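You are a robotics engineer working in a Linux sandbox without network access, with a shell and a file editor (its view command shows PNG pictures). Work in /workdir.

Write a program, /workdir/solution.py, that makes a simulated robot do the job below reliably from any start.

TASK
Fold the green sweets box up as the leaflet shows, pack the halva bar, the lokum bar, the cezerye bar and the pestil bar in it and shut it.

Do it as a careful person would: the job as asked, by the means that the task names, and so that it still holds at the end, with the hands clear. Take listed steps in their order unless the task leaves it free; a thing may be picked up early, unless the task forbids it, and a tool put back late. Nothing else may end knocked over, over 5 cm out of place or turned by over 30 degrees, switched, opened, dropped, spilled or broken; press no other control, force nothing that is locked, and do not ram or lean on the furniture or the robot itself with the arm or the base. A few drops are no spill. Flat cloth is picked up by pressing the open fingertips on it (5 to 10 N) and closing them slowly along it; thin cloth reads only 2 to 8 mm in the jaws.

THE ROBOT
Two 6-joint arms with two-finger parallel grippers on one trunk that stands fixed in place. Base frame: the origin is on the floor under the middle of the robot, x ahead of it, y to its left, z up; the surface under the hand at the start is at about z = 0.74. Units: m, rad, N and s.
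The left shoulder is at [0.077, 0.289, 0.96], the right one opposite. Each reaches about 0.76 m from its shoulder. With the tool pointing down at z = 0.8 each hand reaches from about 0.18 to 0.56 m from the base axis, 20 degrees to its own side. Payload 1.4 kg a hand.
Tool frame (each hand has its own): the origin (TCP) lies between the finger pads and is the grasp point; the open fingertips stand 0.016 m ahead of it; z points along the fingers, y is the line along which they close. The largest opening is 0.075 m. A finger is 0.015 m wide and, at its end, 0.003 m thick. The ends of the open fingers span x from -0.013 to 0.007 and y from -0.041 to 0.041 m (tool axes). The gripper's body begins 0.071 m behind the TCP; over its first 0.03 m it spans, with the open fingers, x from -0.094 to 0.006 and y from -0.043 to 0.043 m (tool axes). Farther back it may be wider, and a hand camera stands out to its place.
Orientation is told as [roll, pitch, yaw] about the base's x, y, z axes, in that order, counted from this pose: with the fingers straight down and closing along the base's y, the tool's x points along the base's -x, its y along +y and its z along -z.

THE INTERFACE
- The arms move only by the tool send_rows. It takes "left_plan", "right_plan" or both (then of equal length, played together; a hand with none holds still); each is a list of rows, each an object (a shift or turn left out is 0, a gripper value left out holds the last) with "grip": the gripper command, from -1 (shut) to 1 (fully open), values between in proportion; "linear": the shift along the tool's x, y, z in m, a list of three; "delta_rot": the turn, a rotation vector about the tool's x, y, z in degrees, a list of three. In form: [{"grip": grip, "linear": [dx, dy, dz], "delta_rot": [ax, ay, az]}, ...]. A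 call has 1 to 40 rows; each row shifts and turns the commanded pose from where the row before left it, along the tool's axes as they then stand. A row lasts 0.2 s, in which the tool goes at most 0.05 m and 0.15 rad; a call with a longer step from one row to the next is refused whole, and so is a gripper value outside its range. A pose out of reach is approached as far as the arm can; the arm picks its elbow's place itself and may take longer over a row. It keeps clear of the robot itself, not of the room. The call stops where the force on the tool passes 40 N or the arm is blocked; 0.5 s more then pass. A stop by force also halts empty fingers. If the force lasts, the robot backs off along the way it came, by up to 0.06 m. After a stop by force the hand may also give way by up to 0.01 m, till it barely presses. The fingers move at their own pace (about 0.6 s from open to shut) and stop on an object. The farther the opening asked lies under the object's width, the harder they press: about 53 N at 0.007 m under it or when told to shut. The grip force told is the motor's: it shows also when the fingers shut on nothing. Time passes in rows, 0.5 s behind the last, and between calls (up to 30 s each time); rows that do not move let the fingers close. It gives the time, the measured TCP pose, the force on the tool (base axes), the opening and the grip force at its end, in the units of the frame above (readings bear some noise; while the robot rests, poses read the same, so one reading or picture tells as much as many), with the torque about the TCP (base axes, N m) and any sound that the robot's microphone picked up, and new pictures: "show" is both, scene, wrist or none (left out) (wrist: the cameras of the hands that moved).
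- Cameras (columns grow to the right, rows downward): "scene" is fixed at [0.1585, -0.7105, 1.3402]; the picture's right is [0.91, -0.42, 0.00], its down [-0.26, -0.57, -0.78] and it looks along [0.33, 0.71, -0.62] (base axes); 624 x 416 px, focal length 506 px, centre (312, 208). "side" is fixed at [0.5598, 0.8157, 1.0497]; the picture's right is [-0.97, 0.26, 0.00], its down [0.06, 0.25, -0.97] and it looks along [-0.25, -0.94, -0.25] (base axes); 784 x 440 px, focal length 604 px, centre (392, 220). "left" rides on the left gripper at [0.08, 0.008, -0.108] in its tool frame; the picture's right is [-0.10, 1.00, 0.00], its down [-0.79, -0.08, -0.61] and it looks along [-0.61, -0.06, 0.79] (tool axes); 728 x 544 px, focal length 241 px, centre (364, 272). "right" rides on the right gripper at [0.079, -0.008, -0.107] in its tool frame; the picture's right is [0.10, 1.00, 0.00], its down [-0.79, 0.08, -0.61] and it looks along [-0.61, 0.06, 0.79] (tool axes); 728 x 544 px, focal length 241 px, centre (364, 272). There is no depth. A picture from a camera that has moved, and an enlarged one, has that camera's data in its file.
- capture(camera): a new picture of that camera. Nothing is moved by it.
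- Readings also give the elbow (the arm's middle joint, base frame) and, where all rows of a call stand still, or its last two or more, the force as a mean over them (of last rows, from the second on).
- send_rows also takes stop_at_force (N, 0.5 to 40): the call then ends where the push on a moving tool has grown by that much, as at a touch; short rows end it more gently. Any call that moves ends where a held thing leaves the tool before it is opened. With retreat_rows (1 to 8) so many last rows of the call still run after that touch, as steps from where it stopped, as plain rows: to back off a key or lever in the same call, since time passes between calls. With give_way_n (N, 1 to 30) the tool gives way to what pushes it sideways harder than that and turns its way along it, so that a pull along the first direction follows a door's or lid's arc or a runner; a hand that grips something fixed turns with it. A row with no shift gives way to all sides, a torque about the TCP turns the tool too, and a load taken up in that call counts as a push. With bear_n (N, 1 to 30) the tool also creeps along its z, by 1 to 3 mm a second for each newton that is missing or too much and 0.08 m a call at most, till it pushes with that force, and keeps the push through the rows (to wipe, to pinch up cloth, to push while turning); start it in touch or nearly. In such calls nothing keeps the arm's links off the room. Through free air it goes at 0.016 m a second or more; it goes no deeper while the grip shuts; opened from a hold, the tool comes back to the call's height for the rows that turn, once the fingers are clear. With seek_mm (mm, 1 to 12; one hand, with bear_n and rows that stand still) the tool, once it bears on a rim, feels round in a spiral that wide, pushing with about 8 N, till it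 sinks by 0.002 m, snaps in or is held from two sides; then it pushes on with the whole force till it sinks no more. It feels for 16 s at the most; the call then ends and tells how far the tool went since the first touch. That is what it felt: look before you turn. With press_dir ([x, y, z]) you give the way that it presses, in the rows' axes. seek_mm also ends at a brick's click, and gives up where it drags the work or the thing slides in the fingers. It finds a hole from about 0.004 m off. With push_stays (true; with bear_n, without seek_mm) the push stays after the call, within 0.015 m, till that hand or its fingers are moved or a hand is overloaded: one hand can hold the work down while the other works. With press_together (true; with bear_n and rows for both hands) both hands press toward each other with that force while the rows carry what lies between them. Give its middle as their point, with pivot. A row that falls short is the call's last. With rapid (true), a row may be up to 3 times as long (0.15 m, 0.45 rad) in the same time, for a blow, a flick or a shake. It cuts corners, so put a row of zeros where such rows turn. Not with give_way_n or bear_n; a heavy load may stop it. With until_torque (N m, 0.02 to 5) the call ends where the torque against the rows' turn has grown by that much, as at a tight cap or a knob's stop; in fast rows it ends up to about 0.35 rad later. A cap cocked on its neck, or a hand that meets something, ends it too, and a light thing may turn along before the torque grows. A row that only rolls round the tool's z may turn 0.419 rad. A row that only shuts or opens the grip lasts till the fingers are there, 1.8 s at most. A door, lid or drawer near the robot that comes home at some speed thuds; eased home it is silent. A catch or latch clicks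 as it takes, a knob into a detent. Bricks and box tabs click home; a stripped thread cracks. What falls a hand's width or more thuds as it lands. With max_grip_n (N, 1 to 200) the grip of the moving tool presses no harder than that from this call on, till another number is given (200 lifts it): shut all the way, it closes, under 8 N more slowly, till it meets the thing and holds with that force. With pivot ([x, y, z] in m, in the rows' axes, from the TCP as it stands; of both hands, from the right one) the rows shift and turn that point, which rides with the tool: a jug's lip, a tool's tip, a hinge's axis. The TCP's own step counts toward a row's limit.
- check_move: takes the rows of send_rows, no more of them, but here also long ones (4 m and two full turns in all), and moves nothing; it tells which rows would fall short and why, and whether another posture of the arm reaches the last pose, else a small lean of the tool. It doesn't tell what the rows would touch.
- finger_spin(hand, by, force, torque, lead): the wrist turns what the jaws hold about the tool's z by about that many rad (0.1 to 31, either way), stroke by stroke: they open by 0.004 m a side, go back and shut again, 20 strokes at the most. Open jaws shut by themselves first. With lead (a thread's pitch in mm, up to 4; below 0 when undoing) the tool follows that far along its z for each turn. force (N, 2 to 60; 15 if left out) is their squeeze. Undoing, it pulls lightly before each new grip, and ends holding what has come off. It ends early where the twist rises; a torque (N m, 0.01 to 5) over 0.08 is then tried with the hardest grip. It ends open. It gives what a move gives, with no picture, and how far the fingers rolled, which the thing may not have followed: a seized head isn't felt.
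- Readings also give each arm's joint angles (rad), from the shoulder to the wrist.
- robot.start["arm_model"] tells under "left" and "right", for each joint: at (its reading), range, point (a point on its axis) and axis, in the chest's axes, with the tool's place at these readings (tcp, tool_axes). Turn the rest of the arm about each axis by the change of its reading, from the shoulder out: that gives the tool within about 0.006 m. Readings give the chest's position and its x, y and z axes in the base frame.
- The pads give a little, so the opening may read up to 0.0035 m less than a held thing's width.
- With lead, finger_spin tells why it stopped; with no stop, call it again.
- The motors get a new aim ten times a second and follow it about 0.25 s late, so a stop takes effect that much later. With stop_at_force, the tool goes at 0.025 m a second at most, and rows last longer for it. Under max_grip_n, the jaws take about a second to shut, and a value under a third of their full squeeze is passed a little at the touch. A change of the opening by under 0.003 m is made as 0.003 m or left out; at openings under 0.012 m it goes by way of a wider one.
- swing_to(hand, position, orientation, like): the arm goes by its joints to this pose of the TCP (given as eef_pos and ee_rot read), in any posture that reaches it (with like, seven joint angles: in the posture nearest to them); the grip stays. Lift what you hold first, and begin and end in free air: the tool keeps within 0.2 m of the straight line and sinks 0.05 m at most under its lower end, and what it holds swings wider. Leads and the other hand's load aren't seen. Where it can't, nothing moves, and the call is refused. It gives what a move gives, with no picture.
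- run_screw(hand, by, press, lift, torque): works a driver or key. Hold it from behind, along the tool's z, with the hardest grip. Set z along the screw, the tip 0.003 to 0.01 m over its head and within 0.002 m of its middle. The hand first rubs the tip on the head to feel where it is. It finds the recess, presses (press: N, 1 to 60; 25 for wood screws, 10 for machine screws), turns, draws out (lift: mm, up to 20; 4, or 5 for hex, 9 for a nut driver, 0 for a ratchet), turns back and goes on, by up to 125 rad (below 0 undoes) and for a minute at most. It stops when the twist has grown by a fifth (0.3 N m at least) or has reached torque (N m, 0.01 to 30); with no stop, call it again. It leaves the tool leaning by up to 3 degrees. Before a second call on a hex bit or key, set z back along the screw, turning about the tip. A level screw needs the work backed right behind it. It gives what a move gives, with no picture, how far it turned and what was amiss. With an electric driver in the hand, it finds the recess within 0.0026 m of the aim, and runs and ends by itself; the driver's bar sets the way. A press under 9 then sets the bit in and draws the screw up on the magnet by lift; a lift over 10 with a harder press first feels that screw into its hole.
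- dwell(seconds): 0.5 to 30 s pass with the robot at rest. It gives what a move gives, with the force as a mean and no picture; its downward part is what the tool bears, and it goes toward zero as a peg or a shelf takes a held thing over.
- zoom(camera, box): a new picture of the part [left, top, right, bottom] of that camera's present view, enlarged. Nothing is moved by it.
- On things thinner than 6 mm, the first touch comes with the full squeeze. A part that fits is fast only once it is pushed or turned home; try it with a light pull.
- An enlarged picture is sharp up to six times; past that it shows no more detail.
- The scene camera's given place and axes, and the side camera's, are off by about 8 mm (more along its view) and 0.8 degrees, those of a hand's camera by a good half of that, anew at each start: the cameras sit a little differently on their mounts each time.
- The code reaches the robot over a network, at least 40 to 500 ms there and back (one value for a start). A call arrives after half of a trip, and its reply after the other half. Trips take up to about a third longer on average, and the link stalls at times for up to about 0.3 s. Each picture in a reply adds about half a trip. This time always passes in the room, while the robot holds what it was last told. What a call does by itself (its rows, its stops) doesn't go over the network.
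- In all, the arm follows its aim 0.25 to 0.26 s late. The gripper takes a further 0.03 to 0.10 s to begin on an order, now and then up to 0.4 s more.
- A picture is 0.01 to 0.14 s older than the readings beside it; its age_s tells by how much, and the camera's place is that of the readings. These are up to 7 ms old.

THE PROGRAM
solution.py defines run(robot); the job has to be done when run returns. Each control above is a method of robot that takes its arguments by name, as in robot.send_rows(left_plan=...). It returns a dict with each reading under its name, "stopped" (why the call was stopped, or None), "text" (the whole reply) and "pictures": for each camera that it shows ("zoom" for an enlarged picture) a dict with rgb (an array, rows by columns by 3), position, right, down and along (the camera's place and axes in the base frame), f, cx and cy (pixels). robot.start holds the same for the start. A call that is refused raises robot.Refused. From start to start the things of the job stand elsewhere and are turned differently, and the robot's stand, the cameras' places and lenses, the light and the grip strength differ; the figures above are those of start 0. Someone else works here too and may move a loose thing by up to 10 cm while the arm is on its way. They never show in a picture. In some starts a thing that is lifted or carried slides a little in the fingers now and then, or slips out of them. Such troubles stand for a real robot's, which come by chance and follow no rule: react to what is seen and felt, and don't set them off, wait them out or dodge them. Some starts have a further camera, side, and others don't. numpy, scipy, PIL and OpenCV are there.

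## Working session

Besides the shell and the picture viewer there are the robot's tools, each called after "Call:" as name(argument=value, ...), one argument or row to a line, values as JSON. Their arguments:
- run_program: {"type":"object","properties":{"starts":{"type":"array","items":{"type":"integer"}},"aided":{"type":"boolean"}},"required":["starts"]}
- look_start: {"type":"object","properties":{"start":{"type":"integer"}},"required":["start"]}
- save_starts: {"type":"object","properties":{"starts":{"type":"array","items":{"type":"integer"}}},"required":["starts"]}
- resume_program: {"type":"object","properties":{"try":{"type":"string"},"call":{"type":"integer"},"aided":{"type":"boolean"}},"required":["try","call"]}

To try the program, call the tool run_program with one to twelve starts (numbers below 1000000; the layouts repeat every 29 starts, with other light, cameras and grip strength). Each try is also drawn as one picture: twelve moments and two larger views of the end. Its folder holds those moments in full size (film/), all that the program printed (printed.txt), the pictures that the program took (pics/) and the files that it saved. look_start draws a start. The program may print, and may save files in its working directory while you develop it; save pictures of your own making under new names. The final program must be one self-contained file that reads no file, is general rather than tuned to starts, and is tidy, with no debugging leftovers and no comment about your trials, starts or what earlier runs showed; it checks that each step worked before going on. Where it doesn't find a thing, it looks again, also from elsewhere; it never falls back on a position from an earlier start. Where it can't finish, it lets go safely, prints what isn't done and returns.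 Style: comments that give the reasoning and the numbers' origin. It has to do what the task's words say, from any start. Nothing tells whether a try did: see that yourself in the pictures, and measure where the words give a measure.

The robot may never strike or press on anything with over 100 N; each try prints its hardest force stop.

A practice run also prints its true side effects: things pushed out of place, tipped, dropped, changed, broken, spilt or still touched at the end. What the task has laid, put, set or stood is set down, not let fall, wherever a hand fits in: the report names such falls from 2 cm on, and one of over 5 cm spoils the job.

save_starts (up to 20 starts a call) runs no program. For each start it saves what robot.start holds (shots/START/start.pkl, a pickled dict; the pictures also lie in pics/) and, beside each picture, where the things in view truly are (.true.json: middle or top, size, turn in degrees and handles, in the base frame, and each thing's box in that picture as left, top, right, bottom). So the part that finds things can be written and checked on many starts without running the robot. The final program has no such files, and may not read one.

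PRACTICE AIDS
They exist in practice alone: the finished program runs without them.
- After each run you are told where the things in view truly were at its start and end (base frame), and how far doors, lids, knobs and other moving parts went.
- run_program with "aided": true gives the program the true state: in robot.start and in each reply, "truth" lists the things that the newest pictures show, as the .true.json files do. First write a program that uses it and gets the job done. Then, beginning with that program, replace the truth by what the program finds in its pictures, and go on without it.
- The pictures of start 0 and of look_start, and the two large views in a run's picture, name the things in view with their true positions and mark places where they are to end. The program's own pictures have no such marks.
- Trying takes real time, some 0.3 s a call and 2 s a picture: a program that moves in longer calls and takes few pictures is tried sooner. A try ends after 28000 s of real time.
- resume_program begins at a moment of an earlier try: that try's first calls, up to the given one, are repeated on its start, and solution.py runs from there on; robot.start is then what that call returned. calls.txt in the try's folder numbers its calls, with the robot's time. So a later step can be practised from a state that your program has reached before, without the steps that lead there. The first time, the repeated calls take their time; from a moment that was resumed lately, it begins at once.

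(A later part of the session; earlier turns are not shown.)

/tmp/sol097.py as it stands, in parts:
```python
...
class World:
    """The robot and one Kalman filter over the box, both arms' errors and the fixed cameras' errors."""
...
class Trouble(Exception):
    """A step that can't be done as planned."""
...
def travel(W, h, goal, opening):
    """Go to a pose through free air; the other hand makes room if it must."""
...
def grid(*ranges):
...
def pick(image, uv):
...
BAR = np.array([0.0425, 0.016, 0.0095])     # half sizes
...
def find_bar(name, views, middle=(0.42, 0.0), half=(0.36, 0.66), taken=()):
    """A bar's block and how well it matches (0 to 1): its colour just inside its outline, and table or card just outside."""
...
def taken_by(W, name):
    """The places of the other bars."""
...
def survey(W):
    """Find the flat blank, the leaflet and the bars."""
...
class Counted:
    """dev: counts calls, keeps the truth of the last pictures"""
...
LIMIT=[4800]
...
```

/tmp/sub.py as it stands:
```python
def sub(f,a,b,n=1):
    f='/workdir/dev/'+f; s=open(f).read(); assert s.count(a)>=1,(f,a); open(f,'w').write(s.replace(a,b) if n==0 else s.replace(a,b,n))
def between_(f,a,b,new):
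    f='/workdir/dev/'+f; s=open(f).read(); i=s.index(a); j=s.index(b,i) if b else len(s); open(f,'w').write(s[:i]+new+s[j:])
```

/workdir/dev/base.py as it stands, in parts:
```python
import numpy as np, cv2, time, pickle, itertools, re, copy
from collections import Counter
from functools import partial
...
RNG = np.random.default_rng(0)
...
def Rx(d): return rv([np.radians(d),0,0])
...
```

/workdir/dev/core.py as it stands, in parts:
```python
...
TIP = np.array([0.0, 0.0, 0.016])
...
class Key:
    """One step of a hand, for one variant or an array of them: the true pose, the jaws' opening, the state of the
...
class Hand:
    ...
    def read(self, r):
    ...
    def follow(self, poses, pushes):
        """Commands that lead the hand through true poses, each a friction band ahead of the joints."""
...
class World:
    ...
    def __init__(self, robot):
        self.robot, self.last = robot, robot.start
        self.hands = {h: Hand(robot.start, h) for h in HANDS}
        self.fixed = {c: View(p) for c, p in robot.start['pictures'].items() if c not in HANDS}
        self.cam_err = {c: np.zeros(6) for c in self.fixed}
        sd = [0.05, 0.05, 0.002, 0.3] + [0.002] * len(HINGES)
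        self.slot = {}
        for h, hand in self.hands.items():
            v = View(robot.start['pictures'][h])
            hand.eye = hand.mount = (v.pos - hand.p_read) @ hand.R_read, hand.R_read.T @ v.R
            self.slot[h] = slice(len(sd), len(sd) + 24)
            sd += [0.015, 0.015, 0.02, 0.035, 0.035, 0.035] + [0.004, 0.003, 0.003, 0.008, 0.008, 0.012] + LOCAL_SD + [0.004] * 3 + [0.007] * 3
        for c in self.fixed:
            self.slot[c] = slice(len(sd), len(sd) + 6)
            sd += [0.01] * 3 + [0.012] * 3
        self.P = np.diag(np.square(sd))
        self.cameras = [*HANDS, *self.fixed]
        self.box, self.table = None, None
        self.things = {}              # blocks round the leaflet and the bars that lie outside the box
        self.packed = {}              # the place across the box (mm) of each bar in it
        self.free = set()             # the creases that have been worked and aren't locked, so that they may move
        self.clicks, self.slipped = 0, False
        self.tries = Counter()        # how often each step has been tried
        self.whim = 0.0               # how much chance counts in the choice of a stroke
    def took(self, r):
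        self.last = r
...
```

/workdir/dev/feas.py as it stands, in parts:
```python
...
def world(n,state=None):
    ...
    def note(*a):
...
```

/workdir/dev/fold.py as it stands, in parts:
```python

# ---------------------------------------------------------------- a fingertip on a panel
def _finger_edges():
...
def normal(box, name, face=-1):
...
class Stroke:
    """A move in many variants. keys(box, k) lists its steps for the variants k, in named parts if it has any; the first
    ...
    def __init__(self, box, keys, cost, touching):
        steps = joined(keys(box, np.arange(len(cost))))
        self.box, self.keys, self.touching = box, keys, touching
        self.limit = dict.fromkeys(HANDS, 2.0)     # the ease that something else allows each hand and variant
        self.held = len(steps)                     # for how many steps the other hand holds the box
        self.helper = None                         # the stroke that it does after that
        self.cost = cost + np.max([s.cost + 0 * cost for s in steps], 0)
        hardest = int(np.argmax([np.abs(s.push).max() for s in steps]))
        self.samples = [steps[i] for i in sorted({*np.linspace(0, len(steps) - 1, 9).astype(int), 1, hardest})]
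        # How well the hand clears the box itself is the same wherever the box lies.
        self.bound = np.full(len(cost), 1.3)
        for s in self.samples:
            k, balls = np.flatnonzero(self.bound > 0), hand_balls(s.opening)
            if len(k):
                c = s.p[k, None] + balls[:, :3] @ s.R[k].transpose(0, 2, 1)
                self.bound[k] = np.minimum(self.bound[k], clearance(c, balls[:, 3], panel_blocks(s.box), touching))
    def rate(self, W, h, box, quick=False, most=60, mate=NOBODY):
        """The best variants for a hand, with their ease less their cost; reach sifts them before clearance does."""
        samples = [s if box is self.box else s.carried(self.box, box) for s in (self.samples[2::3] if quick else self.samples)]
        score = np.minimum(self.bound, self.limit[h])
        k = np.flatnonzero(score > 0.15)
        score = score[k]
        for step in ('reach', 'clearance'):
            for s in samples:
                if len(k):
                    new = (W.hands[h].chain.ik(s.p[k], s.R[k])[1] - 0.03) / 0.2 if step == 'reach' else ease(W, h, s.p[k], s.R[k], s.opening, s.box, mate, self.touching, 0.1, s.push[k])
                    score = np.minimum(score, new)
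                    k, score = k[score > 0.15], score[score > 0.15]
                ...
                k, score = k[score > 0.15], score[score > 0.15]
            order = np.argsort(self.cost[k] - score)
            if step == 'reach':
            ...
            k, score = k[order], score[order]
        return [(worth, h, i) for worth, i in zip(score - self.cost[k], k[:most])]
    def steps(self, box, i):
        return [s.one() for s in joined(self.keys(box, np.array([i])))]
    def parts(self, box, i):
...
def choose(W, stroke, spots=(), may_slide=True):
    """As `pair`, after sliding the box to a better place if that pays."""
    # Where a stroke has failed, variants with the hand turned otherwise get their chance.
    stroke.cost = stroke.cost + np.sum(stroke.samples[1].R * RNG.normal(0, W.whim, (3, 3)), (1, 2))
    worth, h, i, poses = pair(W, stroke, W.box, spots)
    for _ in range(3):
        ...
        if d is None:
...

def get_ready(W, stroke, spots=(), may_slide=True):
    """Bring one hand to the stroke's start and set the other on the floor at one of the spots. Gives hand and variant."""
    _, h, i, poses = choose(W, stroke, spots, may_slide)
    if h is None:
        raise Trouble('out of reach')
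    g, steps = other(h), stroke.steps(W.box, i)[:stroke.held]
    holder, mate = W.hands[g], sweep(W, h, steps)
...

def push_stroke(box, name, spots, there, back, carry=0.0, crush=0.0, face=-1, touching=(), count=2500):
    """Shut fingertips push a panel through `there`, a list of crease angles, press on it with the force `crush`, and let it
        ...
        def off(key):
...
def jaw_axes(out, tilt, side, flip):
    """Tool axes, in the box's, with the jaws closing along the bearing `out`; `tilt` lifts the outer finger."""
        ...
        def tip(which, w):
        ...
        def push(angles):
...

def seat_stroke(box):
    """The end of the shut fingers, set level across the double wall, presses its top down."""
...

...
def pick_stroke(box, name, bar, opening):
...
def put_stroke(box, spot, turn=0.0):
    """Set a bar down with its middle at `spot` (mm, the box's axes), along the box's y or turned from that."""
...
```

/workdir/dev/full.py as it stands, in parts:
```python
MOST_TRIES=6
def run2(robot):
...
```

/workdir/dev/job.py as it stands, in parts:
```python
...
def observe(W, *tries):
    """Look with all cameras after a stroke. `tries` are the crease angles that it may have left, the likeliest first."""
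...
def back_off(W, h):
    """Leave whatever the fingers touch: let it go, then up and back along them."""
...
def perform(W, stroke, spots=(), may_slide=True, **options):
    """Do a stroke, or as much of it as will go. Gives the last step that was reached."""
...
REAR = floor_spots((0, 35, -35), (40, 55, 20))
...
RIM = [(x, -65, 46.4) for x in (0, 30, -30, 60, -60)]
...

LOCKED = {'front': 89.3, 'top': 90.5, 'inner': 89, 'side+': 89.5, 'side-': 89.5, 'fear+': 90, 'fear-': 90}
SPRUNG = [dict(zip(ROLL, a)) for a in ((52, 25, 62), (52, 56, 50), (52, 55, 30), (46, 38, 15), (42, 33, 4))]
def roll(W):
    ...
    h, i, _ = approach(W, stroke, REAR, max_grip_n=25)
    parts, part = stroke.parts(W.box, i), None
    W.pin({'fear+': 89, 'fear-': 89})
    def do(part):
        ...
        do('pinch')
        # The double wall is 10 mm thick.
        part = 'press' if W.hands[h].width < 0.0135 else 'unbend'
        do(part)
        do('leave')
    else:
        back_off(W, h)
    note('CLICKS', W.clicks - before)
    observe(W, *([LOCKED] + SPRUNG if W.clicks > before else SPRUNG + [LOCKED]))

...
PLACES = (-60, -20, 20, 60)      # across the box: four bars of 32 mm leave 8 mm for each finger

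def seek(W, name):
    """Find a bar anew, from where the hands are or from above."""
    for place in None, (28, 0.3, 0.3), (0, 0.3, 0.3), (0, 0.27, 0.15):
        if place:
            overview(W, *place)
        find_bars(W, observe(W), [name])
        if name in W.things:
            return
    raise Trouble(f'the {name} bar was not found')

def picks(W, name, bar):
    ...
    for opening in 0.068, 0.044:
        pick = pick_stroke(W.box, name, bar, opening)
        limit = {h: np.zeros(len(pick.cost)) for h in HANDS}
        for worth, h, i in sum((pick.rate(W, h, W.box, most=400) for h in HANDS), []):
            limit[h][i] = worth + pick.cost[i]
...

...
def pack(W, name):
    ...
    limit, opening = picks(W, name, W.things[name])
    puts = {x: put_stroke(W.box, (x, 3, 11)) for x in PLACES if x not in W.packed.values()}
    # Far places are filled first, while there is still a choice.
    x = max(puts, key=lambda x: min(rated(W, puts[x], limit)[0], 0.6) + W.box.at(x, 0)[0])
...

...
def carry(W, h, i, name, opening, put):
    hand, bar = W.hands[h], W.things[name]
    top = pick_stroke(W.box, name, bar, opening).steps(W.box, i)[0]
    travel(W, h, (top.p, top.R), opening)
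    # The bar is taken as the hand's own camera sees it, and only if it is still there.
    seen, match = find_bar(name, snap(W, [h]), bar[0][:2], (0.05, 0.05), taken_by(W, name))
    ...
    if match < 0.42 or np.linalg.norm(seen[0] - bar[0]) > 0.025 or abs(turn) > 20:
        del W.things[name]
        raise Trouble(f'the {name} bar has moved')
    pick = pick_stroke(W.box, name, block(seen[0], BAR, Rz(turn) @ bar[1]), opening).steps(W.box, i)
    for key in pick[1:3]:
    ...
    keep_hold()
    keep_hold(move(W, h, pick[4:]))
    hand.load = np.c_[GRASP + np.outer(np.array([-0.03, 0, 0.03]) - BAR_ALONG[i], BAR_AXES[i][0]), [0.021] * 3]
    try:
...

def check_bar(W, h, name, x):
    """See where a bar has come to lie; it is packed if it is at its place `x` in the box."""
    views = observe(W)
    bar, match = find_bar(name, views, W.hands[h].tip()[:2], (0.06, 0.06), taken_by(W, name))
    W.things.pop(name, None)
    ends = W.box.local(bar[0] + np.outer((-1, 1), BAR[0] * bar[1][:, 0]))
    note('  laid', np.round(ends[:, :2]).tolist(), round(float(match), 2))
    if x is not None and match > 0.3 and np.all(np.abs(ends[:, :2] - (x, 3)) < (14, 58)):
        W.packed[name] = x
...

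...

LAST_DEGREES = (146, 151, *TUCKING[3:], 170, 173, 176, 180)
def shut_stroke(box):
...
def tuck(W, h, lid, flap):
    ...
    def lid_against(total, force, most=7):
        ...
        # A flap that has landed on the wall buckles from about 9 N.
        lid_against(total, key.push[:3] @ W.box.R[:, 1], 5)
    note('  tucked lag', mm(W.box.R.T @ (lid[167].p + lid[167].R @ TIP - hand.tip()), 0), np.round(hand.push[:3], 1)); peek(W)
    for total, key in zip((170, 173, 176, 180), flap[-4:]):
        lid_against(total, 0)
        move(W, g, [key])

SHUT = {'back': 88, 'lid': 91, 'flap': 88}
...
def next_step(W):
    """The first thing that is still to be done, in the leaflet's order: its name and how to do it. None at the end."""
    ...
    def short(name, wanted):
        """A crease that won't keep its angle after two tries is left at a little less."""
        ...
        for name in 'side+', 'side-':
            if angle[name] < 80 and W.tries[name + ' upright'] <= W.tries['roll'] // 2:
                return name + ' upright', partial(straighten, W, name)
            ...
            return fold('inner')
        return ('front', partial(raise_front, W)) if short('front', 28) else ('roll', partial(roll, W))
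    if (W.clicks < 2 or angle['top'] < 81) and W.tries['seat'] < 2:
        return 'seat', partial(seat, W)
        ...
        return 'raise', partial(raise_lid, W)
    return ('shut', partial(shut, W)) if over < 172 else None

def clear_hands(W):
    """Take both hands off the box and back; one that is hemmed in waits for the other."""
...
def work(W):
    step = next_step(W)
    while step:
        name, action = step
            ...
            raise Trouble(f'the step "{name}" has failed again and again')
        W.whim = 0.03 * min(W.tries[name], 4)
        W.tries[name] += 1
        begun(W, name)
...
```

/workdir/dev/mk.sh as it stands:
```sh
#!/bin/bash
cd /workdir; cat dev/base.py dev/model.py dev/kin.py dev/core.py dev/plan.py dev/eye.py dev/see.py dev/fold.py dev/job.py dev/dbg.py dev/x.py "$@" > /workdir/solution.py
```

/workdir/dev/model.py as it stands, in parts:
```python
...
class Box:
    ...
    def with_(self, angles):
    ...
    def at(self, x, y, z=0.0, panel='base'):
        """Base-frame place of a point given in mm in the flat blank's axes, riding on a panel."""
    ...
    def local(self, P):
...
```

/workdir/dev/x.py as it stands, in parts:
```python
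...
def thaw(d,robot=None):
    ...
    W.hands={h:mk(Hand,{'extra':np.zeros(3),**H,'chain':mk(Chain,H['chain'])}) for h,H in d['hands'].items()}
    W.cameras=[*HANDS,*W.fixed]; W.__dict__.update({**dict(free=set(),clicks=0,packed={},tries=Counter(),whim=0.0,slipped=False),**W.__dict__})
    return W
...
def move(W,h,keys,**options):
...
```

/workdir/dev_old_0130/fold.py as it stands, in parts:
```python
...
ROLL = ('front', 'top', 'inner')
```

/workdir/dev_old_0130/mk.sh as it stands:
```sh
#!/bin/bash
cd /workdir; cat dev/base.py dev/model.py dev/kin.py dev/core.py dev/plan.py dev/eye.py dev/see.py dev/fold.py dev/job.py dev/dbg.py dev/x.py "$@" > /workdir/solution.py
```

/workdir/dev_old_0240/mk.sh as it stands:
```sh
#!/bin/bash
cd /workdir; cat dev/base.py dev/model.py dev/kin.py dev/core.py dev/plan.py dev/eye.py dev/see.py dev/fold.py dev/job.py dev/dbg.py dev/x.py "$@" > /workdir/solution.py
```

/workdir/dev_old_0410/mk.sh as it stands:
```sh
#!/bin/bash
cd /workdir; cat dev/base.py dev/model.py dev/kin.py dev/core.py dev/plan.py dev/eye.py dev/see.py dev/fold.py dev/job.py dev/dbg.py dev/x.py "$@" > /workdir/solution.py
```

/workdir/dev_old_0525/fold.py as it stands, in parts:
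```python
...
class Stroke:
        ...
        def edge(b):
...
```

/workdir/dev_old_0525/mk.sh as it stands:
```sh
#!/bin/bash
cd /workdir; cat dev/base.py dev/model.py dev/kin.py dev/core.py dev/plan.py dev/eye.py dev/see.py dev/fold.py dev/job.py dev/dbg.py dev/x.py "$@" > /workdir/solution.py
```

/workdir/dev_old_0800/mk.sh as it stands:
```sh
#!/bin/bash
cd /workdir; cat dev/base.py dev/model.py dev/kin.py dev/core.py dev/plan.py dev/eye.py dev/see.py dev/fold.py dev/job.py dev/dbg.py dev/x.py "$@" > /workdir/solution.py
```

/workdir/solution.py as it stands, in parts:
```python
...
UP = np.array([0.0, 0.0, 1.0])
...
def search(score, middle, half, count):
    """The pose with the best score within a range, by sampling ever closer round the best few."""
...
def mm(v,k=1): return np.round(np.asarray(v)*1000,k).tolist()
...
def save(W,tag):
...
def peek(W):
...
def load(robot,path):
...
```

Call:
resume_program(
  try="097_start61",
  call=1,
)

```text
start 61: the program ran to its end; ended at 0 s after 0 calls; force stops 0; side effects: none; picture: runs/098_start61/film.png
truly, at the start (base frame, m): green sweets box middle [0.29, 0.01, 0.741], turned 22.0 degrees; halva bar middle [0.227, 0.35, 0.749], turned 7.0 degrees; green sweets box inside top [0.289, 0.011, 0.743], turned 22.0 degrees; lokum bar middle [0.401, 0.345, 0.749], turned 165.0 degrees; cezerye bar middle [0.194, -0.262, 0.749], turned 146.0 degrees; pestil bar middle [0.43, -0.252, 0.749], turned -24.0 degrees; green sweets box wall top middle [0.334, -0.097, 0.741], turned to -0.0 degrees (shut 90.0, open 0.0); green sweets box inner wall middle [0.343, -0.12, 0.741], turned to -0.0 degrees (shut 90.0, open 0.0); green sweets box front wall middle [0.324, -0.073, 0.741],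 turned to -0.0 degrees (shut 90.0, open 0.0); green sweets box left front ear middle [0.214, -0.12, 0.741], turned to -0.0 degrees (shut 90.0, open 0.0); green sweets box right front ear middle [0.435, -0.03, 0.741], turned to -0.0 degrees (shut 90.0, open 0.0); green sweets box left side middle [0.18, -0.035, 0.741], turned to 0.0 degrees (shut 90.0, open 0.0); green sweets box right back ear middle [0.366, 0.137, 0.741], turned to 0.0 degrees (shut 90.0, open 0.0); green sweets box back wall middle [0.256, 0.093, 0.741], turned to -0.0 degrees (shut 90.0, open 0.0); green sweets box right lid wing middle [0.324, 0.214, 0.741], turned to 0.0 degrees (shut 90.0, open 0.0); green sweets box lid middle [0.224, 0.17, 0.741], turned to -0.0 degrees (shut 90.0, open 0.0)
truly, at the end (base frame, m): green sweets box middle [0.29, 0.01, 0.741], turned 22.0 degrees; halva bar middle [0.227, 0.35, 0.749], turned 7.0 degrees; green sweets box inside top [0.289, 0.011, 0.743], turned 22.0 degrees; lokum bar middle [0.401, 0.345, 0.749], turned 165.0 degrees; cezerye bar middle [0.194, -0.262, 0.749], turned 146.0 degrees; pestil bar middle [0.43, -0.252, 0.749], turned -24.0 degrees; green sweets box wall top middle [0.334, -0.097, 0.741], turned to -0.0 degrees (shut 90.0, open 0.0); green sweets box inner wall middle [0.343, -0.12, 0.741], turned to -0.0 degrees (shut 90.0, open 0.0); green sweets box front wall middle [0.324, -0.073, 0.741], turned to -0.0 degrees (shut 90.0, open 0.0); green sweets box left front ear middle [0.214, -0.12, 0.741], turned to -0.0 degrees (shut 90.0, open 0.0); green sweets box right front ear middle [0.435, -0.03, 0.741], turned to -0.0 degrees (shut 90.0, open 0.0); green sweets box left side middle [0.18, -0.035, 0.741], turned to 0.0 degrees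 (shut 90.0, open 0.0); green sweets box right back ear middle [0.366, 0.137, 0.741], turned to 0.0 degrees (shut 90.0, open 0.0); green sweets box back wall middle [0.256, 0.093, 0.741], turned to -0.0 degrees (shut 90.0, open 0.0); green sweets box right lid wing middle [0.324, 0.214, 0.741], turned to 0.0 degrees (shut 90.0, open 0.0); green sweets box lid middle [0.224, 0.17, 0.741], turned to -0.0 degrees (shut 90.0, open 0.0)
truly, parts that move: green sweets box wall top turns from 90 (shut) to 0 (open) degrees: -0 at the start, -0 to -0 on the way, -0 at the end; green sweets box inner wall turns from 90 (shut) to 0 (open) degrees: -0 at the start, -0 to -0 on the way, -0 at the end; green sweets box front wall turns from 90 (shut) to 0 (open) degrees: -0 at the start, -0 to -0 on the way, -0 at the end; green sweets box left front ear turns from 90 (shut) to 0 (open) degrees: -0 at the start, -0 to -0 on the way, -0 at the end; green sweets box right front ear turns from 90 (shut) to 0 (open) degrees: -0 at the start, -0 to -0 on the way, -0 at the end; green sweets box left side turns from 90 (shut) to 0 (open) degrees: 0 at the start, 0 to 0 on the way, 0 at the end; green sweets box right back ear turns from 90 (shut) to 0 (open) degrees: 0 at the start, 0 to 0 on the way, 0 at the end; green sweets box back wall turns from 90 (shut) to 0 (open) degrees: -0 at the start, -0 to -0 on the way, -0 at the end
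clock check
```

```bash
cd /workdir; cp /tmp/sol097.py solution.py
```

```text
(no output)
```

```bash
cd /workdir; awk '/STEP roll #1/,/STEP flap edge #1/' runs/097_start61/log.txt | grep -v '^look\|SCAN\|SEARCH\|  now' | cut -c1-110 | paste -sd' ' | sed -e 's/STEP/\nSTEP/g; s/stopped in row [0-9]* (right hand)://g; s/  */ /g' ; python3 dev/tr2.py 097_start61 612 648 r front,top,inner | awk 'NR%2==0' | cut -c1-100;  echo; python3 dev/tr2.py 097_start61 664 704 r front,top,inner | awk 'NR%2==0' | cut -c1-100
```

```text
STEP roll #1 call 570 t 848 real 1349 cpu 157 SLIDE -9 [-0.026 -0.016 -8.908] READY right 63 1.21 READY right 82 0.97 STOP the held thing left the tool; the comma [[-1.5, 2.2, 4.1], [0.6, 0.5, 0.3] STOP the held thing left the tool; the comma [[1.1, 1.1, 2.6], [-0.5, 0.3, -0.3 pinch 8.6 STOP the force on the tool passed its limit [[-0.9, 1.2, 2.2], [0.6, 1.0, 4.5] STOP the force on the tool passed its limit [[0.4, -0.2, 0.3], [3.2, 2.4, 5.3] press 70.6 leave 70.6 CLICKS 0 
STEP roll #2 call 651 t 955 real 1482 cpu 166 READY right 82 0.77 pinch 31.6 unbend 62.4 leave 68.3 CLICKS 0 
STEP roll #3 call 707 t 1018 real 1572 cpu 172 READY right 82 0.9 pinch 8.6 STOP stopped in row 2 (left hand): the force on the tool passed its limit a [[-0.8, 0.7, 1.7], [1.0, 1.4, 3.1] press 70.2 leave 70.2 CLICKS 0 
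STEP roll #4 call 764 t 1081 real 1668 cpu 180 SLIDE 0.13 [ -0.04 0.025 -39.07 ] READY right 63 1.02 READY right 24 0.97 pinch 30.8 unbend 62.8 leave 70.2 CLICKS 0 
STEP roll #5 call 851 t 1198 real 1853 cpu 191 READY right 51 0.99 pinch 9.0 SOUND 891 ['heard: click, click'] STOP the force on the tool passed its limit [[-0.8, 1.9, 3.0], [1.4, 1.5, 4.2] press 70.2 leave 70.2 CLICKS 2 
STEP flap edge #1 call 905 t 1263 real 1971 cpu 196
613 -64,-85,30 -63,-44,54 lag -1,1,-4 P 0,1,-4 w47 g1 | 91 16 75 off 12,3 
615 -63,-80,22 -63,-39,46 lag -1,-1,0 P -1,1,-5 w47 g1 | 91 17 92 off 12,3 
617 -64,-72,15 -64,-39,35 lag 0,-1,2 P -1,0,-5 w39 g1 | 91 16 110 off 12,3 
619 -66,-66,16 -66,-39,29 lag 1,1,0 P 0,0,-5 w30 g4 | 90 18 122 off 13,0 
621 -62,-70,15 -62,-45,25 lag -2,1,0 P 0,0,-5 w27 g3 | 90 18 126 off 11,4 
623 -65,-70,16 -65,-47,23 lag -1,2,0 P 0,0,-5 w23 g6 | 90 25 126 off 12,4 
625 -65,-69,18 -65,-54,19 lag 1,3,0 P 0,0,-2 w14 g16 | 90 42 124 off 12,5 
627 -65,-69,18 -65,-60,18 lag 1,2,0 P 0,0,0 w9 g22 | 91 57 122 off 12,5 
629 -65,-69,19 -65,-60,19 lag 1,1,-1 P 0,0,0 w9 g16 | 91 59 120 off 12,5 
631 -63,-70,23 -63,-61,22 lag -3,4,-5 P 0,0,0 w9 g15 | 91 60 120 off 10,4 
633 -62,-70,23 -62,-61,22 lag -2,2,-10 P 0,0,-9 w9 g15 | 91 60 119 off 11,4 
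635 -63,-71,19 -64,-62,19 lag -1,3,-9 P 0,0,-20 w9 g16 | 90 67 113 off 10,4 
637 -69,-72,18 -69,-54,17 lag 5,-1,-8 P 0,0,-26 w18 g0 | 89 77 92 off 11,2 
639 -67,-71,21 -67,-53,20 lag 3,-2,-12 P 0,0,-12 w18 g2 | 89 79 88 off 10,1 
641 -66,-70,22 -66,-51,22 lag 2,-3,-11 P 0,0,0 w19 g0 | 89 73 93 off 10,1 
643 -66,-101,29 -65,-31,24 lag 2,3,-6 P 0,0,0 w70 g0 | 91 66 82 off 10,-5 
645 -65,-95,39 -64,-24,36 lag 0,-2,7 P 0,0,0 w71 g0 | 83 47 80 off 10,-5 
647 -68,-88,82 -67,-17,82 lag 4,-1,3 P 0,0,0 w71 g0 | 52 43 74 off 11,-4 z -3,0,-9

665 -64,-78,25 -64,-43,45 lag 0,2,-2 P 0,1,-2 w41 g1 | 73 44 76 off 11,1 
667 -65,-75,25 -64,-43,44 lag 0,2,-5 P 0,1,-3 w38 g6 | 73 44 76 off 12,1 
669 -65,-75,25 -64,-43,44 lag 0,2,-5 P -1,2,-5 w38 g6 | 74 43 76 off 12,1 
671 -65,-75,25 -64,-42,44 lag 0,2,-5 P -1,3,-7 w38 g7 | 74 42 77 off 12,1 
673 -64,-74,25 -64,-43,43 lag 0,3,-7 P 0,0,-5 w36 g22 | 76 28 92 off 12,1 
675 -64,-74,25 -64,-43,43 lag 0,3,-11 P 0,0,-5 w36 g21 | 77 28 92 off 12,1 
677 -63,-73,26 -63,-42,43 lag -1,1,-13 P 0,0,-5 w35 g22 | 78 26 94 off 12,1 
679 -63,-72,28 -63,-40,42 lag -1,-1,-15 P 0,0,-5 w34 g22 | 80 23 97 off 12,1 
681 -63,-71,29 -63,-39,41 lag -1,-4,-16 P 0,0,-5 w34 g22 | 81 22 98 off 12,1 
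683 -63,-68,37 -63,-36,40 lag -1,-7,-20 P 0,0,0 w32 g22 | 86 10 110 off 12,1 
685 -63,-67,37 -63,-35,38 lag -1,-13,-20 P 0,0,0 w32 g23 | 90 7 114 off 12,1 
687 -70,-60,26 -69,-20,27 lag 6,-9,-4 P 0,2,0 w40 g0 | 86 40 93 off 14,-6 
689 -75,-59,18 -74,2,19 lag 11,-10,10 P 0,2,0 w60 g0 | 53 31 74 off 13,-30 
691 -68,-52,27 -68,-9,28 lag 4,-10,3 P 0,0,0 w42 g45 | 53 26 78 off 14,-40 
693 -69,-67,26 -69,-24,25 lag 5,2,4 P 0,0,0 w42 g44 | 51 30 79 off 15,-25 
695 -68,-71,28 -69,-29,18 lag 5,1,2 P 0,0,0 w42 g44 | 55 35 82 off 16,-22 
697 -67,-70,30 -67,-30,17 lag 2,0,0 P 0,0,0 w42 g44 | 59 35 82 off 16,-22 
699 -66,-72,28 -67,-12,13 lag 3,0,3 P 0,0,0 w62 g0 | 52 31 74 off 15,-25 
701 -64,-68,50 -64,-6,50 lag 0,0,0 P 0,0,0 w62 g0 | 52 31 74 off 14,-27 
703 -62,-87,83 -62,-19,83 lag -2,0,2 P 0,0,0 w68 g0 | 52 31 74 off 14,-27 z -3,0,-10
```

```bash
cd /workdir; cat > /tmp/e.py <<'E'
exec(open('/tmp/sub.py').read())
# --- shun failed orientations
sub('core.py',"        self.whim = 0.0               # how much chance counts in the choice of a stroke\n",
    "        self.tried = []               # the hand and its axes in each try so far at the present step\n")
sub('base.py','from collections import Counter','from collections import Counter, defaultdict')
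sub('fold.py',"        self.helper = None                         # the stroke that it does after that\n",
    "        self.helper = None                         # the stroke that it does after that\n        self.failed = []                           # the hand and its axes in each try that has failed\n")
sub('fold.py',"""        score = np.minimum(self.bound, self.limit[h])
        k = np.flatnonzero(score > 0.15)""","""        score = np.minimum(self.bound, self.limit[h])
        # An arm's errors go with its posture, so after a failure the hand had better come turned by 30 degrees or more.
        R = box.R @ self.box.R.T @ self.samples[2].R
        cost = self.cost + 0.15 * min(len(self.failed), 3) * sum(np.exp(-2 * np.sum((R - Q) ** 2, (1, 2))) for g, Q in self.failed if g == h)
        k = np.flatnonzero(score > 0.15)""")
sub('fold.py',"order = np.argsort(self.cost[k] - score)","order = np.argsort(cost[k] - score)")
sub('fold.py',"zip(score - self.cost[k], k[:most])]\n","""zip(score - cost[k], k[:most])]
    def axes(self, box, i):
        return box.R @ self.box.R.T @ self.samples[2].R[i]
""")
sub('fold.py',"        R = box.R @ self.box.R.T @ self.samples[2].R\n        cost","        R = self.axes(box)\n        cost")
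sub('fold.py',"""    def axes(self, box, i):
        return box.R @ self.box.R.T @ self.samples[2].R[i]
""","""    def axes(self, box):
        \"\"\"The hand's axes in each variant as it sets to work.\"\"\"
        return box.R @ self.box.R.T @ self.samples[2].R
""")
sub('fold.py',"""    # Where a stroke has failed, variants with the hand turned otherwise get their chance.
    stroke.cost = stroke.cost + np.sum(stroke.samples[1].R * RNG.normal(0, W.whim, (3, 3)), (1, 2))
""","")
sub('fold.py',"""    _, h, i, poses = choose(W, stroke, spots, may_slide)
    if h is None:
        raise Trouble('out of reach')
""","""    stroke.failed = W.tried[:] if may_slide else []
    _, h, i, poses = choose(W, stroke, spots, may_slide)
    if h is None:
        raise Trouble('out of reach')
    if may_slide:
        W.tried.append((h, stroke.axes(W.box)[i]))
""")
sub('job.py',"""    step = next_step(W)
    while step:""","""    step, tried = next_step(W), defaultdict(list)
    while step:""")
sub('job.py',"        W.whim = 0.03 * min(W.tries[name], 4)\n","        W.tried = tried[name]\n")
sub('job.py',"""        pick = pick_stroke(W.box, name, bar, opening)
        limit""","""        pick = pick_stroke(W.box, name, bar, opening)
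        pick.failed = W.tried
        limit""")
sub('job.py',"""    top = pick_stroke(W.box, name, bar, opening).steps(W.box, i)[0]
    travel(W, h, (top.p, top.R), opening)
""","""    top = pick_stroke(W.box, name, bar, opening).steps(W.box, i)[0]
    travel(W, h, (top.p, top.R), opening)
""")
sub('job.py',"""    del W.things[name]
    def keep_hold(went=True):""","""    del W.things[name]
    W.tried.append((h, top.R))
    def keep_hold(went=True):""")
sub('job.py',"    keep_hold(move(W, h, pick[4:]))\n","""    # Slowly at first: a bar sets itself straight in the jaws as it leaves the table, and under a light grip they are slow to follow.
    keep_hold(move(W, h, pick[4:5], step=0.0015) and move(W, h, pick[5:]))
""")
sub('x.py',"whim=0.0","tried=[]")
# --- bars inside the box
sub('job.py',"""        if name in W.things:
            return
    raise Trouble(f'the {name} bar was not found')""","""        if name in W.things:
            return sort_bar(W, name, W.things.pop(name))
    raise Trouble(f'the {name} bar was not found')""")
sub('job.py',"""def seek(W, name):""",'''def sort_bar(W, name, bar):
    """A bar that is seen with both ends between the walls is packed; any other is still to be fetched."""
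    ends = W.box.local(bar[0] + np.outer((-1, 1), BAR[0] * bar[1][:, 0]))[:, :2]
    note('  laid', np.round(ends).tolist())
    # The floor reaches from -58 to 67 mm, and the pictures may be 5 mm off.
    if np.all(np.abs(ends - (0, 4)) < (90, 67)):
        W.packed[name] = ends[:, 0].mean()
    else:
        W.things[name] = bar

def seek(W, name):''')
between_('job.py','def check_bar(','# ------','''def check_bar(W, h, name, x):
    """See where a bar has come to lie. At its place `x` in the box it is partly hidden, so a poorer match will do."""
    bar, match = find_bar(name, observe(W), W.hands[h].tip()[:2], (0.06, 0.06), taken_by(W, name))
    note('  match', round(float(match), 2))
    if match > (0.3 if x is not None and np.linalg.norm(W.box.local(bar[0])[:2] - (x, 3)) < 20 else 0.42):
        sort_bar(W, name, bar)

''')
sub('job.py',"""        seek(W, name)
    limit, opening""","""        seek(W, name)
    if name in W.packed:
        return
    limit, opening""")
sub('job.py',"""    puts = {x: put_stroke(W.box, (x, 3, 11)) for x in PLACES if x not in W.packed.values()}
""","""    puts = {x: put_stroke(W.box, (x, 3, 11)) for x in free_places(W)}
""")
sub('job.py',"""def sort_bar(""",'''def free_places(W):
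    """The places that are left when each packed bar has been given the one nearest to it."""
    places = list(PLACES)
    for x in W.packed.values():
        places.remove(min(places, key=lambda place: abs(place - x)))
    return places

def sort_bar(''')
# --- curl, missed pinch
sub('job.py',"""LOCKED = {""",'''def curl(W):
    """Where the front wall has given way instead of the inner one, that is pushed over again, nearer to its edge."""
    start = [W.box.ang[n] for n in ROLL]
    there = [*np.linspace(start, (86, 14, 30), 7), *np.linspace((86, 14, 30), (90, 24, 64), 7)[1:], (90, 24, 64)]
    back = (80, 15, 45), (62, 10, 36), (45, 8, 32)
    perform(W, push_stroke(W.box, 'inner', [(x, -148) for x in (0, 20, -20)], *([dict(zip(ROLL, a)) for a in part] for part in (there, back)), touching=ROLL), REAR)
    observe(W, *[dict(zip(ROLL, a)) for a in ((48, 10, 34), (48, 35, 8), start)])

LOCKED = {''')
sub('job.py',"""        part = 'press' if W.hands[h].width < 0.0135 else 'unbend'
        do(part)
        do('leave')
    else:
        back_off(W, h)
""","""        caught = W.hands[h].width > 0.005
    if caught:
        do('press' if W.hands[h].width < 0.0135 else 'unbend')
        do('leave')
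    else:
        back_off(W, h)
""")
sub('job.py',"    parts, part = stroke.parts(W.box, i), None\n","    parts, caught = stroke.parts(W.box, i), False\n")
sub('job.py',"""        # The double wall is 10 mm thick.
        caught = W.hands[h].width > 0.005
    if caught:
""","""        caught = W.hands[h].width > 0.005
    if caught:
        # The double wall is 10 mm thick.
""")
sub('job.py',"W.tries[name + ' upright'] <= W.tries['roll'] // 2:","W.tries[name + ' upright'] <= W.tries['roll'] // 2 + W.tries['curl']:")
sub('job.py',"""        return ('front', partial(raise_front, W)) if short('front', 28) else ('roll', partial(roll, W))
""","""        if short('front', 28):
            return 'front', partial(raise_front, W)
        # The inner wall rolls over, rather than the front wall in, only if its creases have been broken in.
        return ('curl', partial(curl, W)) if angle['top'] + angle['inner'] < 32 and W.tries['curl'] < 2 else ('roll', partial(roll, W))
""")
# --- tuck
sub('job.py',"""        lid_against(total, key.push[:3] @ W.box.R[:, 1], 5)
""","""        lid_against(total, key.push[:3] @ W.box.R[:, 1], 5)
    if np.linalg.norm(hand.extra) > 2.7:
        # The wings catch on the sides, and take about 8 N to get in; until then the flap has to be held.
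        note('  caught', np.round(hand.extra, 1))
        lid_against(173, key.push[:3] @ W.box.R[:, 1], 11)
""")
sub('fold.py',"def seat_stroke(box):",'''LID_CREASES = ('back', 'lid', 'flap')
def reopen_stroke(box):
    """The jaws pinch a flap that has been pressed flat, and bend it anew by laying the lid back."""
    x, side, flip = grid((0, 30, -30), np.arange(-40, 41, 10), (90, -90))
    start, end, rest = [box.ang[n] for n in LID_CREASES], (8, 17, 124), (24, 24, 70)
    def keys(box, k):
        def key(angles, opening, out=0):
            b = box.with_(dict(zip(LID_CREASES, angles)))
            R = box.R @ Rx(sum(angles) - 90) @ jaw_axes(90, 0, side[k], flip[k])
            return Key(np.array([b.at(n, 250 + out, 0, 'flap') for n in x[k]]) - R @ TIP, R, max(opening, 0.004), b, ask=opening)
        return ([key(start, 0.05, out) for out in (45, 15, 0)] + [key(start, 0)] * 5
                + [key(a, 0) for a in (*np.linspace(start, end, 16)[1:], end, *np.linspace(end, rest, 7)[1:])]
                + [key(rest, 0.05, out) for out in (0, 0, 0, 15, 45)])
    return Stroke(box, keys, 0.003 * np.abs(side) + 0.001 * np.abs(x), ('flap',))

def seat_stroke(box):''')
sub('job.py',"LAST_DEGREES = (",'''def reopen(W):
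    before = {n: W.box.ang[n] for n in LID_CREASES}
    perform(W, reopen_stroke(W.box), RIM, max_grip_n=35)
    observe(W, *[dict(zip(LID_CREASES, a)) for a in ((24, 26, 68), (14, 22, 68), (34, 36, 60), (30, 30, 30))], before)

LAST_DEGREES = (''')
sub('job.py',"""    return ('shut', partial(shut, W)) if over < 172 else None""","""    if over < 150 and angle['flap'] < 48 and W.tries['reopen'] < W.tries['shut']:
        return 'reopen', partial(reopen, W)
    return ('shut', partial(shut, W)) if over < 172 else None""")
E
python3 /tmp/e.py; sed -i 's/^MOST_TRIES=6/MOST_TRIES=7/' dev/full.py; cat dev/e59.py; cat dev/feas.py; grep -n "def local\|def at\b\|def at(" -A4 dev/model.py
```

```text
def run2(robot):
    W=World(Counted(robot)); survey(W)
    sets=[(27,4,0),(28,4,1)]; j=int(abs(W.box.pos[1])*1000)
    for name in 'side+','side-','inner','flap','wing+','wing-':
        st=scoop_stroke(W.box,{name:1},name,*EDGES[name],52)
        if pair(W,st,W.box,())[0]<0.56: note('skip',name); continue
        W.tries[name+' edge']+=1; begun(W,name+' edge'); j+=1
        PARAM[:]=sets[j%2]; note('PARAM',*PARAM)
        try: scoop(W,name)
        except Trouble as e: note('TROUBLE',e); clear_hands(W)
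    save(W,'end')
exec(open('/workdir/dev/off.py').read())
LAY=pickle.load(open('/workdir/dev/lay.pkl','rb'))
def world(n,state=None):
    W=offline(thaw(state or LAY[n]),False); W.cur=''; g=globals(); bars={b:W.things[b] for b in BARS if b in W.things}; W.out=[]
    def look(W,cams,tries=({},)): W.box=W.box.with_(tries[0]); return []
    g['look']=look; g['snap']=lambda *a:[]
    g['find_bar']=lambda name,*a,**k:(bars[name],1.0)
    play=W.play
    def play2(commands,opening=None,rest=2,**o):
        r=play(commands,opening,rest,**o)
        for h in opening or {}:
            if o.get('max_grip_n')==6: W.hands[h].width=0.032
            elif W.hands[h].opening==0 and W.cur in BARS: W.hands[h].width=0.032
        if W.cur=='roll': W.clicks+=1
        return r
    W.play=play2
    def set_down2(W,h,above,down,away):
        x=down.R[:,0]; bars[W.cur]=block([*(down.p+down.R@GRASP)[:2],TABLE+BAR[2]],BAR,Rz(np.degrees(np.arctan2(x[1],x[0])))); SD(W,h,above,down,away)
    g['set_down']=set_down2
    def begun(W,name): W.cur=name; W.out.append('| '+name); W.states[name]=freeze2(W)
    W.states={}
    g['begun']=begun
    def note(*a):
        if a[0]=='READY': W.out.append(f'{a[1][0]}{a[3]}')
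        elif a[0]=='SLIDE': W.out.append(f'S({a[2][0]*100:.0f},{a[2][1]*100:.0f},{a[2][2]:.0f})')
        elif a[0] in('TROUBLE','TUCK','out of reach'): W.out.append(' '.join(map(str,a[:2])))
        elif a[0]=='PACK': W.out.append(f'x{a[2]},{a[4]},{a[5]},{a[6]}')
    g['note']=note
    return W
SD=set_down
def freeze2(W):
    s=W.__dict__.pop('states'); d=freeze(W); W.states=s; return d
if __name__=='__main__':
    for n in map(int,sys.argv[1:]):
        W=world(n); t=time.process_time()
        try: work(W); clear_hands(W); r='OK'
        except Trouble as e: r='FAIL '+str(e)
        print(n,r,f'cpu {time.process_time()-t:.0f}',W.stat['calls'],mm(W.stat['arm'],0),mm(W.stat['trunk'],0),mm(W.box.pos[:2],0),round(W.box.yaw),' '.join(W.out),flush=True)
        pickle.dump(W.states,open(f'/tmp/off/states{n}.pkl','wb'))
91:    def at(self, x, y, z=0.0, panel='base'):
92-        """Base-frame place of a point given in mm in the flat blank's axes, riding on a panel."""
93-        Rs, ts = self.frames()
94-        i = NAMES.index(panel)
95-        return ts[i] + Rs[i] @ (np.array([x, y, z]) / 1000)
96:    def local(self, P):
97-        return (np.asarray(P) - self.pos) @ self.R * 1000
98-
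99-def first_hit(frames, eye, rays):
100-    """For rays from eye: the parameter and the panel of the nearest hit (inf and -1 for none)."""
```

```bash
cd /workdir; cat > /tmp/e.py <<'E'
exec(open('/tmp/sub.py').read())
sub('job.py',"np.abs(ends - (0, 4)) < (90, 67)","np.abs(ends - (0, 6)) < (90, 65)")
sub('job.py',"# The floor reaches from -58 to 67 mm, and the pictures may be 5 mm off.","# The floor reaches from the double wall at -58 mm to the back wall's crease at 67 mm.")
E
python3 /tmp/e.py
cat > dev/res.py <<'E'
def resumed(robot,cands):
    """the saved state whose robot time is that of this start"""
    for d,n in cands:
        m=re.search(rf'call {n} t (\d+)',open(f'/workdir/runs/{d}/log.txt').read())
        if abs(int(m[1])-robot.start['t'])<1.6: return d,load(robot,f'/workdir/runs/{d}/state_{n:04d}.pkl')
def go(W,until=None,most=30):
    global begun
    b0=begun; n=[0]
    def begun(W,name):
        n[0]+=1
        if until and re.match(until,name) or n[0]>most: raise Trouble('enough')
        b0(W,name)
    try: work(W); note('DONE')
    except Trouble as e: note('GIVE UP',e)
    begun=b0
E
cat > dev/e60.py <<'E'
MOST_TRIES=9
def run2(robot):
    d,W=resumed(robot,[('097_start69',521),('097_start61',1454),('097_start66',778),('097_start62',960)])
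    s=d[-2:]
    if s=='69': W.tries['roll']=0; go(W,'flap')
    if s=='66': W.tries['inner edge']=0; go(W,'front')
    if s=='62': W.tries['cezerye']=0; go(W,'lift')
    if s=='61': W.tries['shut']=0; go(W,None,5); clear_hands(W)
    save(W,'end'); peek(W)
E
dev/mk.sh dev/res.py dev/e60.py; python3 -c "import ast;ast.parse(open('solution.py').read())"; sed -n '521p;778p' runs/097_start69/calls.txt | cut -c1-100; grep -n "STEP roll #1" runs/097_start69/log.txt; cd dev; time OMP_NUM_THREADS=1 python3 feas.py 3
```

```text
521 784.1 s capture
778 1181.0 s send_rows
99:STEP roll #1 call 521 t 783 real 1310 cpu 102
3 OK cpu 294 820 15.0 2.0 [396.0, -75.0] -9 | side+ edge l1.13 | side+ l0.84 | side- edge S(4,-0,8) l1.18 l0.99 | side- S(8,-0,5) l1.12 r0.86 | fear+ S(-6,-2,-17) r1.18 r0.94 | fear- r1.06 | bear+ l0.96 | bear- S(2,0,-10) r1.18 l0.85 | inner edge r0.92 | front r0.83 | roll r0.98 | flap edge l1.17 | flap l0.88 | wing+ edge l1.19 | wing+ l0.8 | wing- edge l0.99 | wing- S(3,-6,-8) r1.21 l0.78 | halva l-0.83 xNone,16,0,0 | halva l0.74 x60,-24,0,0 | lokum l1.1 x20,24,0,0 | cezerye N-9 xNone,-32,0,0 | cezerye r0.8 x-20,0,0,0 | pestil r1.04 x-60,0,0,0 | lift S(-0,-0,-8) r1.21 l0.87 | raise l0.89 | shut l0.93 TUCK 1.01
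real	4m56.283s
user	4m42.671s
sys	0m11.933s
```

```bash
cd /workdir; sed -i "s/<1.6:/<8:/" dev/res.py; for a in 69:521 61:1454 66:778 62:960; do sed -n "${a#*:}p" runs/097_start${a%:*}/calls.txt; grep -h "call ${a#*:} t" runs/097_start${a%:*}/log.txt; done; dev/mk.sh dev/res.py dev/e60.py
```

```text
521 784.1 s capture
STEP roll #1 call 521 t 783 real 1310 cpu 102
1454 2091.2 s capture
STEP shut #1 call 1454 t 2091 real 3067 cpu 320
778 1177.0 s capture
STEP inner edge #2 call 778 t 1177 real 1863 cpu 263
960 1559.8 s capture
STEP cezerye #1 call 960 t 1559 real 2318 cpu 256
```

Call:
resume_program(
  try="097_start69",
  call=521,
  aided=true,
)

```text
start 69: the program ran to its end; ended at 1092 s after 225 calls; force stops 0; side effects: gb box is still touched; picture: runs/099_start69/film.png
truly, at the start (base frame, m): green sweets box middle [0.473, -0.054, 0.741], turned -31.0 degrees; halva bar middle [0.406, 0.384, 0.749], turned 176.0 degrees; green sweets box inside top [0.473, -0.053, 0.743], turned -31.0 degrees; lokum bar middle [0.561, 0.328, 0.749], turned -172.0 degrees; cezerye bar middle [0.334, -0.245, 0.749], turned 63.0 degrees; pestil bar middle [0.441, -0.326, 0.749], turned -10.0 degrees; green sweets box inner wall middle [0.4, -0.174, 0.741], turned to 0.0 degrees (shut 90.0, open 0.0); green sweets box wall top middle [0.413, -0.153, 0.741], turned to -0.0 degrees (shut 90.0, open 0.0); green sweets box front wall middle [0.426, -0.13, 0.741], turned to -0.0 degrees (shut 90.0, open 0.0); green sweets box left front ear middle [0.323, -0.071, 0.741], turned to -0.0 degrees (shut 90.0, open 0.0); green sweets box left back ear middle [0.417, 0.083, 0.741], turned to 0.0 degrees (shut 90.0, open 0.0); green sweets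 box left lid wing middle [0.471, 0.153, 0.741], turned to 0.0 degrees (shut 90.0, open 0.0); green sweets box right front ear middle [0.527, -0.194, 0.741], turned to -0.0 degrees (shut 90.0, open 0.0); green sweets box left side middle [0.371, 0.008, 0.741], turned to 0.0 degrees (shut 90.0, open 0.0); green sweets box right side middle [0.575, -0.116, 0.741], turned to 0.0 degrees (shut 90.0, open 0.0); green sweets box lid middle [0.562, 0.094, 0.741], turned to -0.0 degrees (shut 90.0, open 0.0)
truly, at the end (base frame, m): green sweets box middle [0.409, -0.023, 0.741], turned -16.0 degrees; halva bar middle [0.406, 0.384, 0.749], turned 176.0 degrees; green sweets box inside top [0.41, -0.021, 0.743], turned -16.0 degrees; lokum bar middle [0.561, 0.328, 0.749], turned -172.0 degrees; cezerye bar middle [0.334, -0.245, 0.749], turned 63.0 degrees; pestil bar middle [0.441, -0.326, 0.749], turned -10.0 degrees; green sweets box back wall middle [0.434, 0.063, 0.741], turned to 0.0 degrees (shut 90.0, open 0.0); green sweets box left back ear middle [0.359, 0.059, 0.764], turned to 86.5 degrees (shut 90.0, open 0.0); green sweets box wall top middle [0.392, -0.084, 0.786], turned to 93.5 degrees (shut 90.0, open 0.0); green sweets box inner wall middle [0.393, -0.08, 0.764], turned to 85.5 degrees (shut 90.0, open 0.0); green sweets box front wall middle [0.391, -0.087, 0.764], turned to 89.4 degrees (shut 90.0, open 0.0); green sweets box left side middle [0.316, 0.004, 0.764], turned to 89.7 degrees (shut 90.0, open 0.0); green sweets box lid middle [0.457, 0.144, 0.741], turned to -0.0 degrees (shut 90.0, open 0.0); green sweets box right side middle [0.502, -0.049, 0.764], turned to 89.7 degrees (shut 90.0, open 0.0); green sweets box left lid wing middle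 [0.353, 0.176, 0.742], turned to 0.1 degrees (shut 90.0, open 0.0); green sweets box right lid wing middle [0.562, 0.116, 0.742], turned to 0.2 degrees (shut 90.0, open 0.0)
truly, parts that move: green sweets box inner wall turns from 90 (shut) to 0 (open) degrees: 0 at the start, -0.1 to 109.3 on the way, 85.5 at the end; green sweets box wall top turns from 90 (shut) to 0 (open) degrees: -0 at the start, -0 to 93.9 on the way, 93.5 at the end; green sweets box front wall turns from 90 (shut) to 0 (open) degrees: -0 at the start, -0.1 to 97.1 on the way, 89.4 at the end; green sweets box left front ear turns from 90 (shut) to 0 (open) degrees: -0 at the start, -20.9 to 156.1 on the way, 89.6 at the end; green sweets box left back ear turns from 90 (shut) to 0 (open) degrees: 0 at the start, -20.9 to 154 on the way, 86.5 at the end; green sweets box left lid wing turns from 90 (shut) to 0 (open) degrees: 0 at the start, 0 to 0.1 on the way, 0.1 at the end; green sweets box right front ear turns from 90 (shut) to 0 (open) degrees: -0 at the start, -5.5 to 155.7 on the way, 89.6 at the end; green sweets box left side turns from 90 (shut) to 0 (open) degrees: 0 at the start, 0 to 141.7 on the way, 89.7 at the end
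```

```bash
cd /workdir; python3 dev/st.py $(ls runs | tail -1) | cut -c1-250; grep -A12 Traceback runs/$(ls runs | tail -1)/log.txt
```

```text
== 099_start69
521 curl #1: r1.03 > bear+ 87 bear- 87 fear+ 88 fear- 88 front 55 inner 31 side+ 76 side- 77 top 7 !top 7/14 inner 31/22
566 side+ upright #2: l0.94 > side+ 85 top 3 !top 3/14 inner 32/22
588 side- upright #2: r1.17 > side- 85 !top 2/14 inner 29/22
608 curl #2: r0.97 > front 50 inner 8 top 31 !top 31/18 inner 8/23
644 roll #1: S r1.16 MOVED <TROUBLE the box has moved> > front 45 inner 21 top 10 !top 10/16
659 roll #2: S r1.18 r0.97 STOP <CLICKS 2> <GIVE UP enough> > fear+ 95 front 91 inner 89 side+ 92 side- 89 top 94
744 end: <PEEK 746 front 89 top 94 inner 86 back 0 lid -0 side+ 90 wing+ 0 side- 90 wing- 0 0> > 
```

```bash
cd /workdir; cat > dev/e61.py <<'E'
MOST_TRIES=8
LIMIT[0]=5400
def run2(robot):
    global tuck_stroke
    W=World(Counted(robot))
    if int(abs(robot.start['left_eef_pos'][0])*1e4)%3==0:
        note('SABOTAGE'); t0=tuck_stroke
        def tuck_stroke(box,bent=118): return t0(box,bent if W.tries['shut']>1 else 50)
    try:
        survey(W); work(W); note('DONE')
    except Trouble as e: note('GIVE UP',e)
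    clear_hands(W); save(W,'end'); peek(W); print(dict(W.tries))
E
dev/mk.sh dev/e61.py; cat > /tmp/t.py <<'E'
import sys; sys.argv=['x']
exec(open('/workdir/dev/off.py').read())
exec(open('/workdir/dev/feas.py').read().split("if __name__")[0].split('\n',1)[1])
for d,n in (('097_start61',1534),('097_start63',None),('097_start70',None),('097_start59',None)):
    L=open(f'/workdir/runs/{d}/log.txt').read(); n=n or int(re.search(r'STEP shut #1 call (\d+)',L)[1])
    W=world(0,pickle.load(open(f'/workdir/runs/{d}/state_{n:04d}.pkl','rb'))[0]); W.box=W.box.with_({'back':55,'lid':50,'flap':17}); W.tries['shut']=1
    t=time.process_time()
    try: work(W); r='OK'
    except Trouble as e: r=str(e)
    print(d,r,round(time.process_time()-t),mm(W.stat['arm'],0),' '.join(W.out),flush=True)
E
cd dev; OMP_NUM_THREADS=1 timeout 500 python3 /tmp/t.py; cd ..; dev/mk.sh dev/e61.py
```

```text
097_start61 OK 54 22.0 | reopen l0.72 | shut l0.29 TUCK 1.01
097_start63 OK 22 21.0 | reopen N-9 TROUBLE out of reach | shut l1.01 TUCK 1.01
097_start70 OK 38 22.0 | reopen l0.33 | shut S(-0,0,21) r1.17 l0.81 TUCK 1.01
097_start59 OK 73 31.0 | reopen l0.9 | shut l0.55 TUCK 1.01
```

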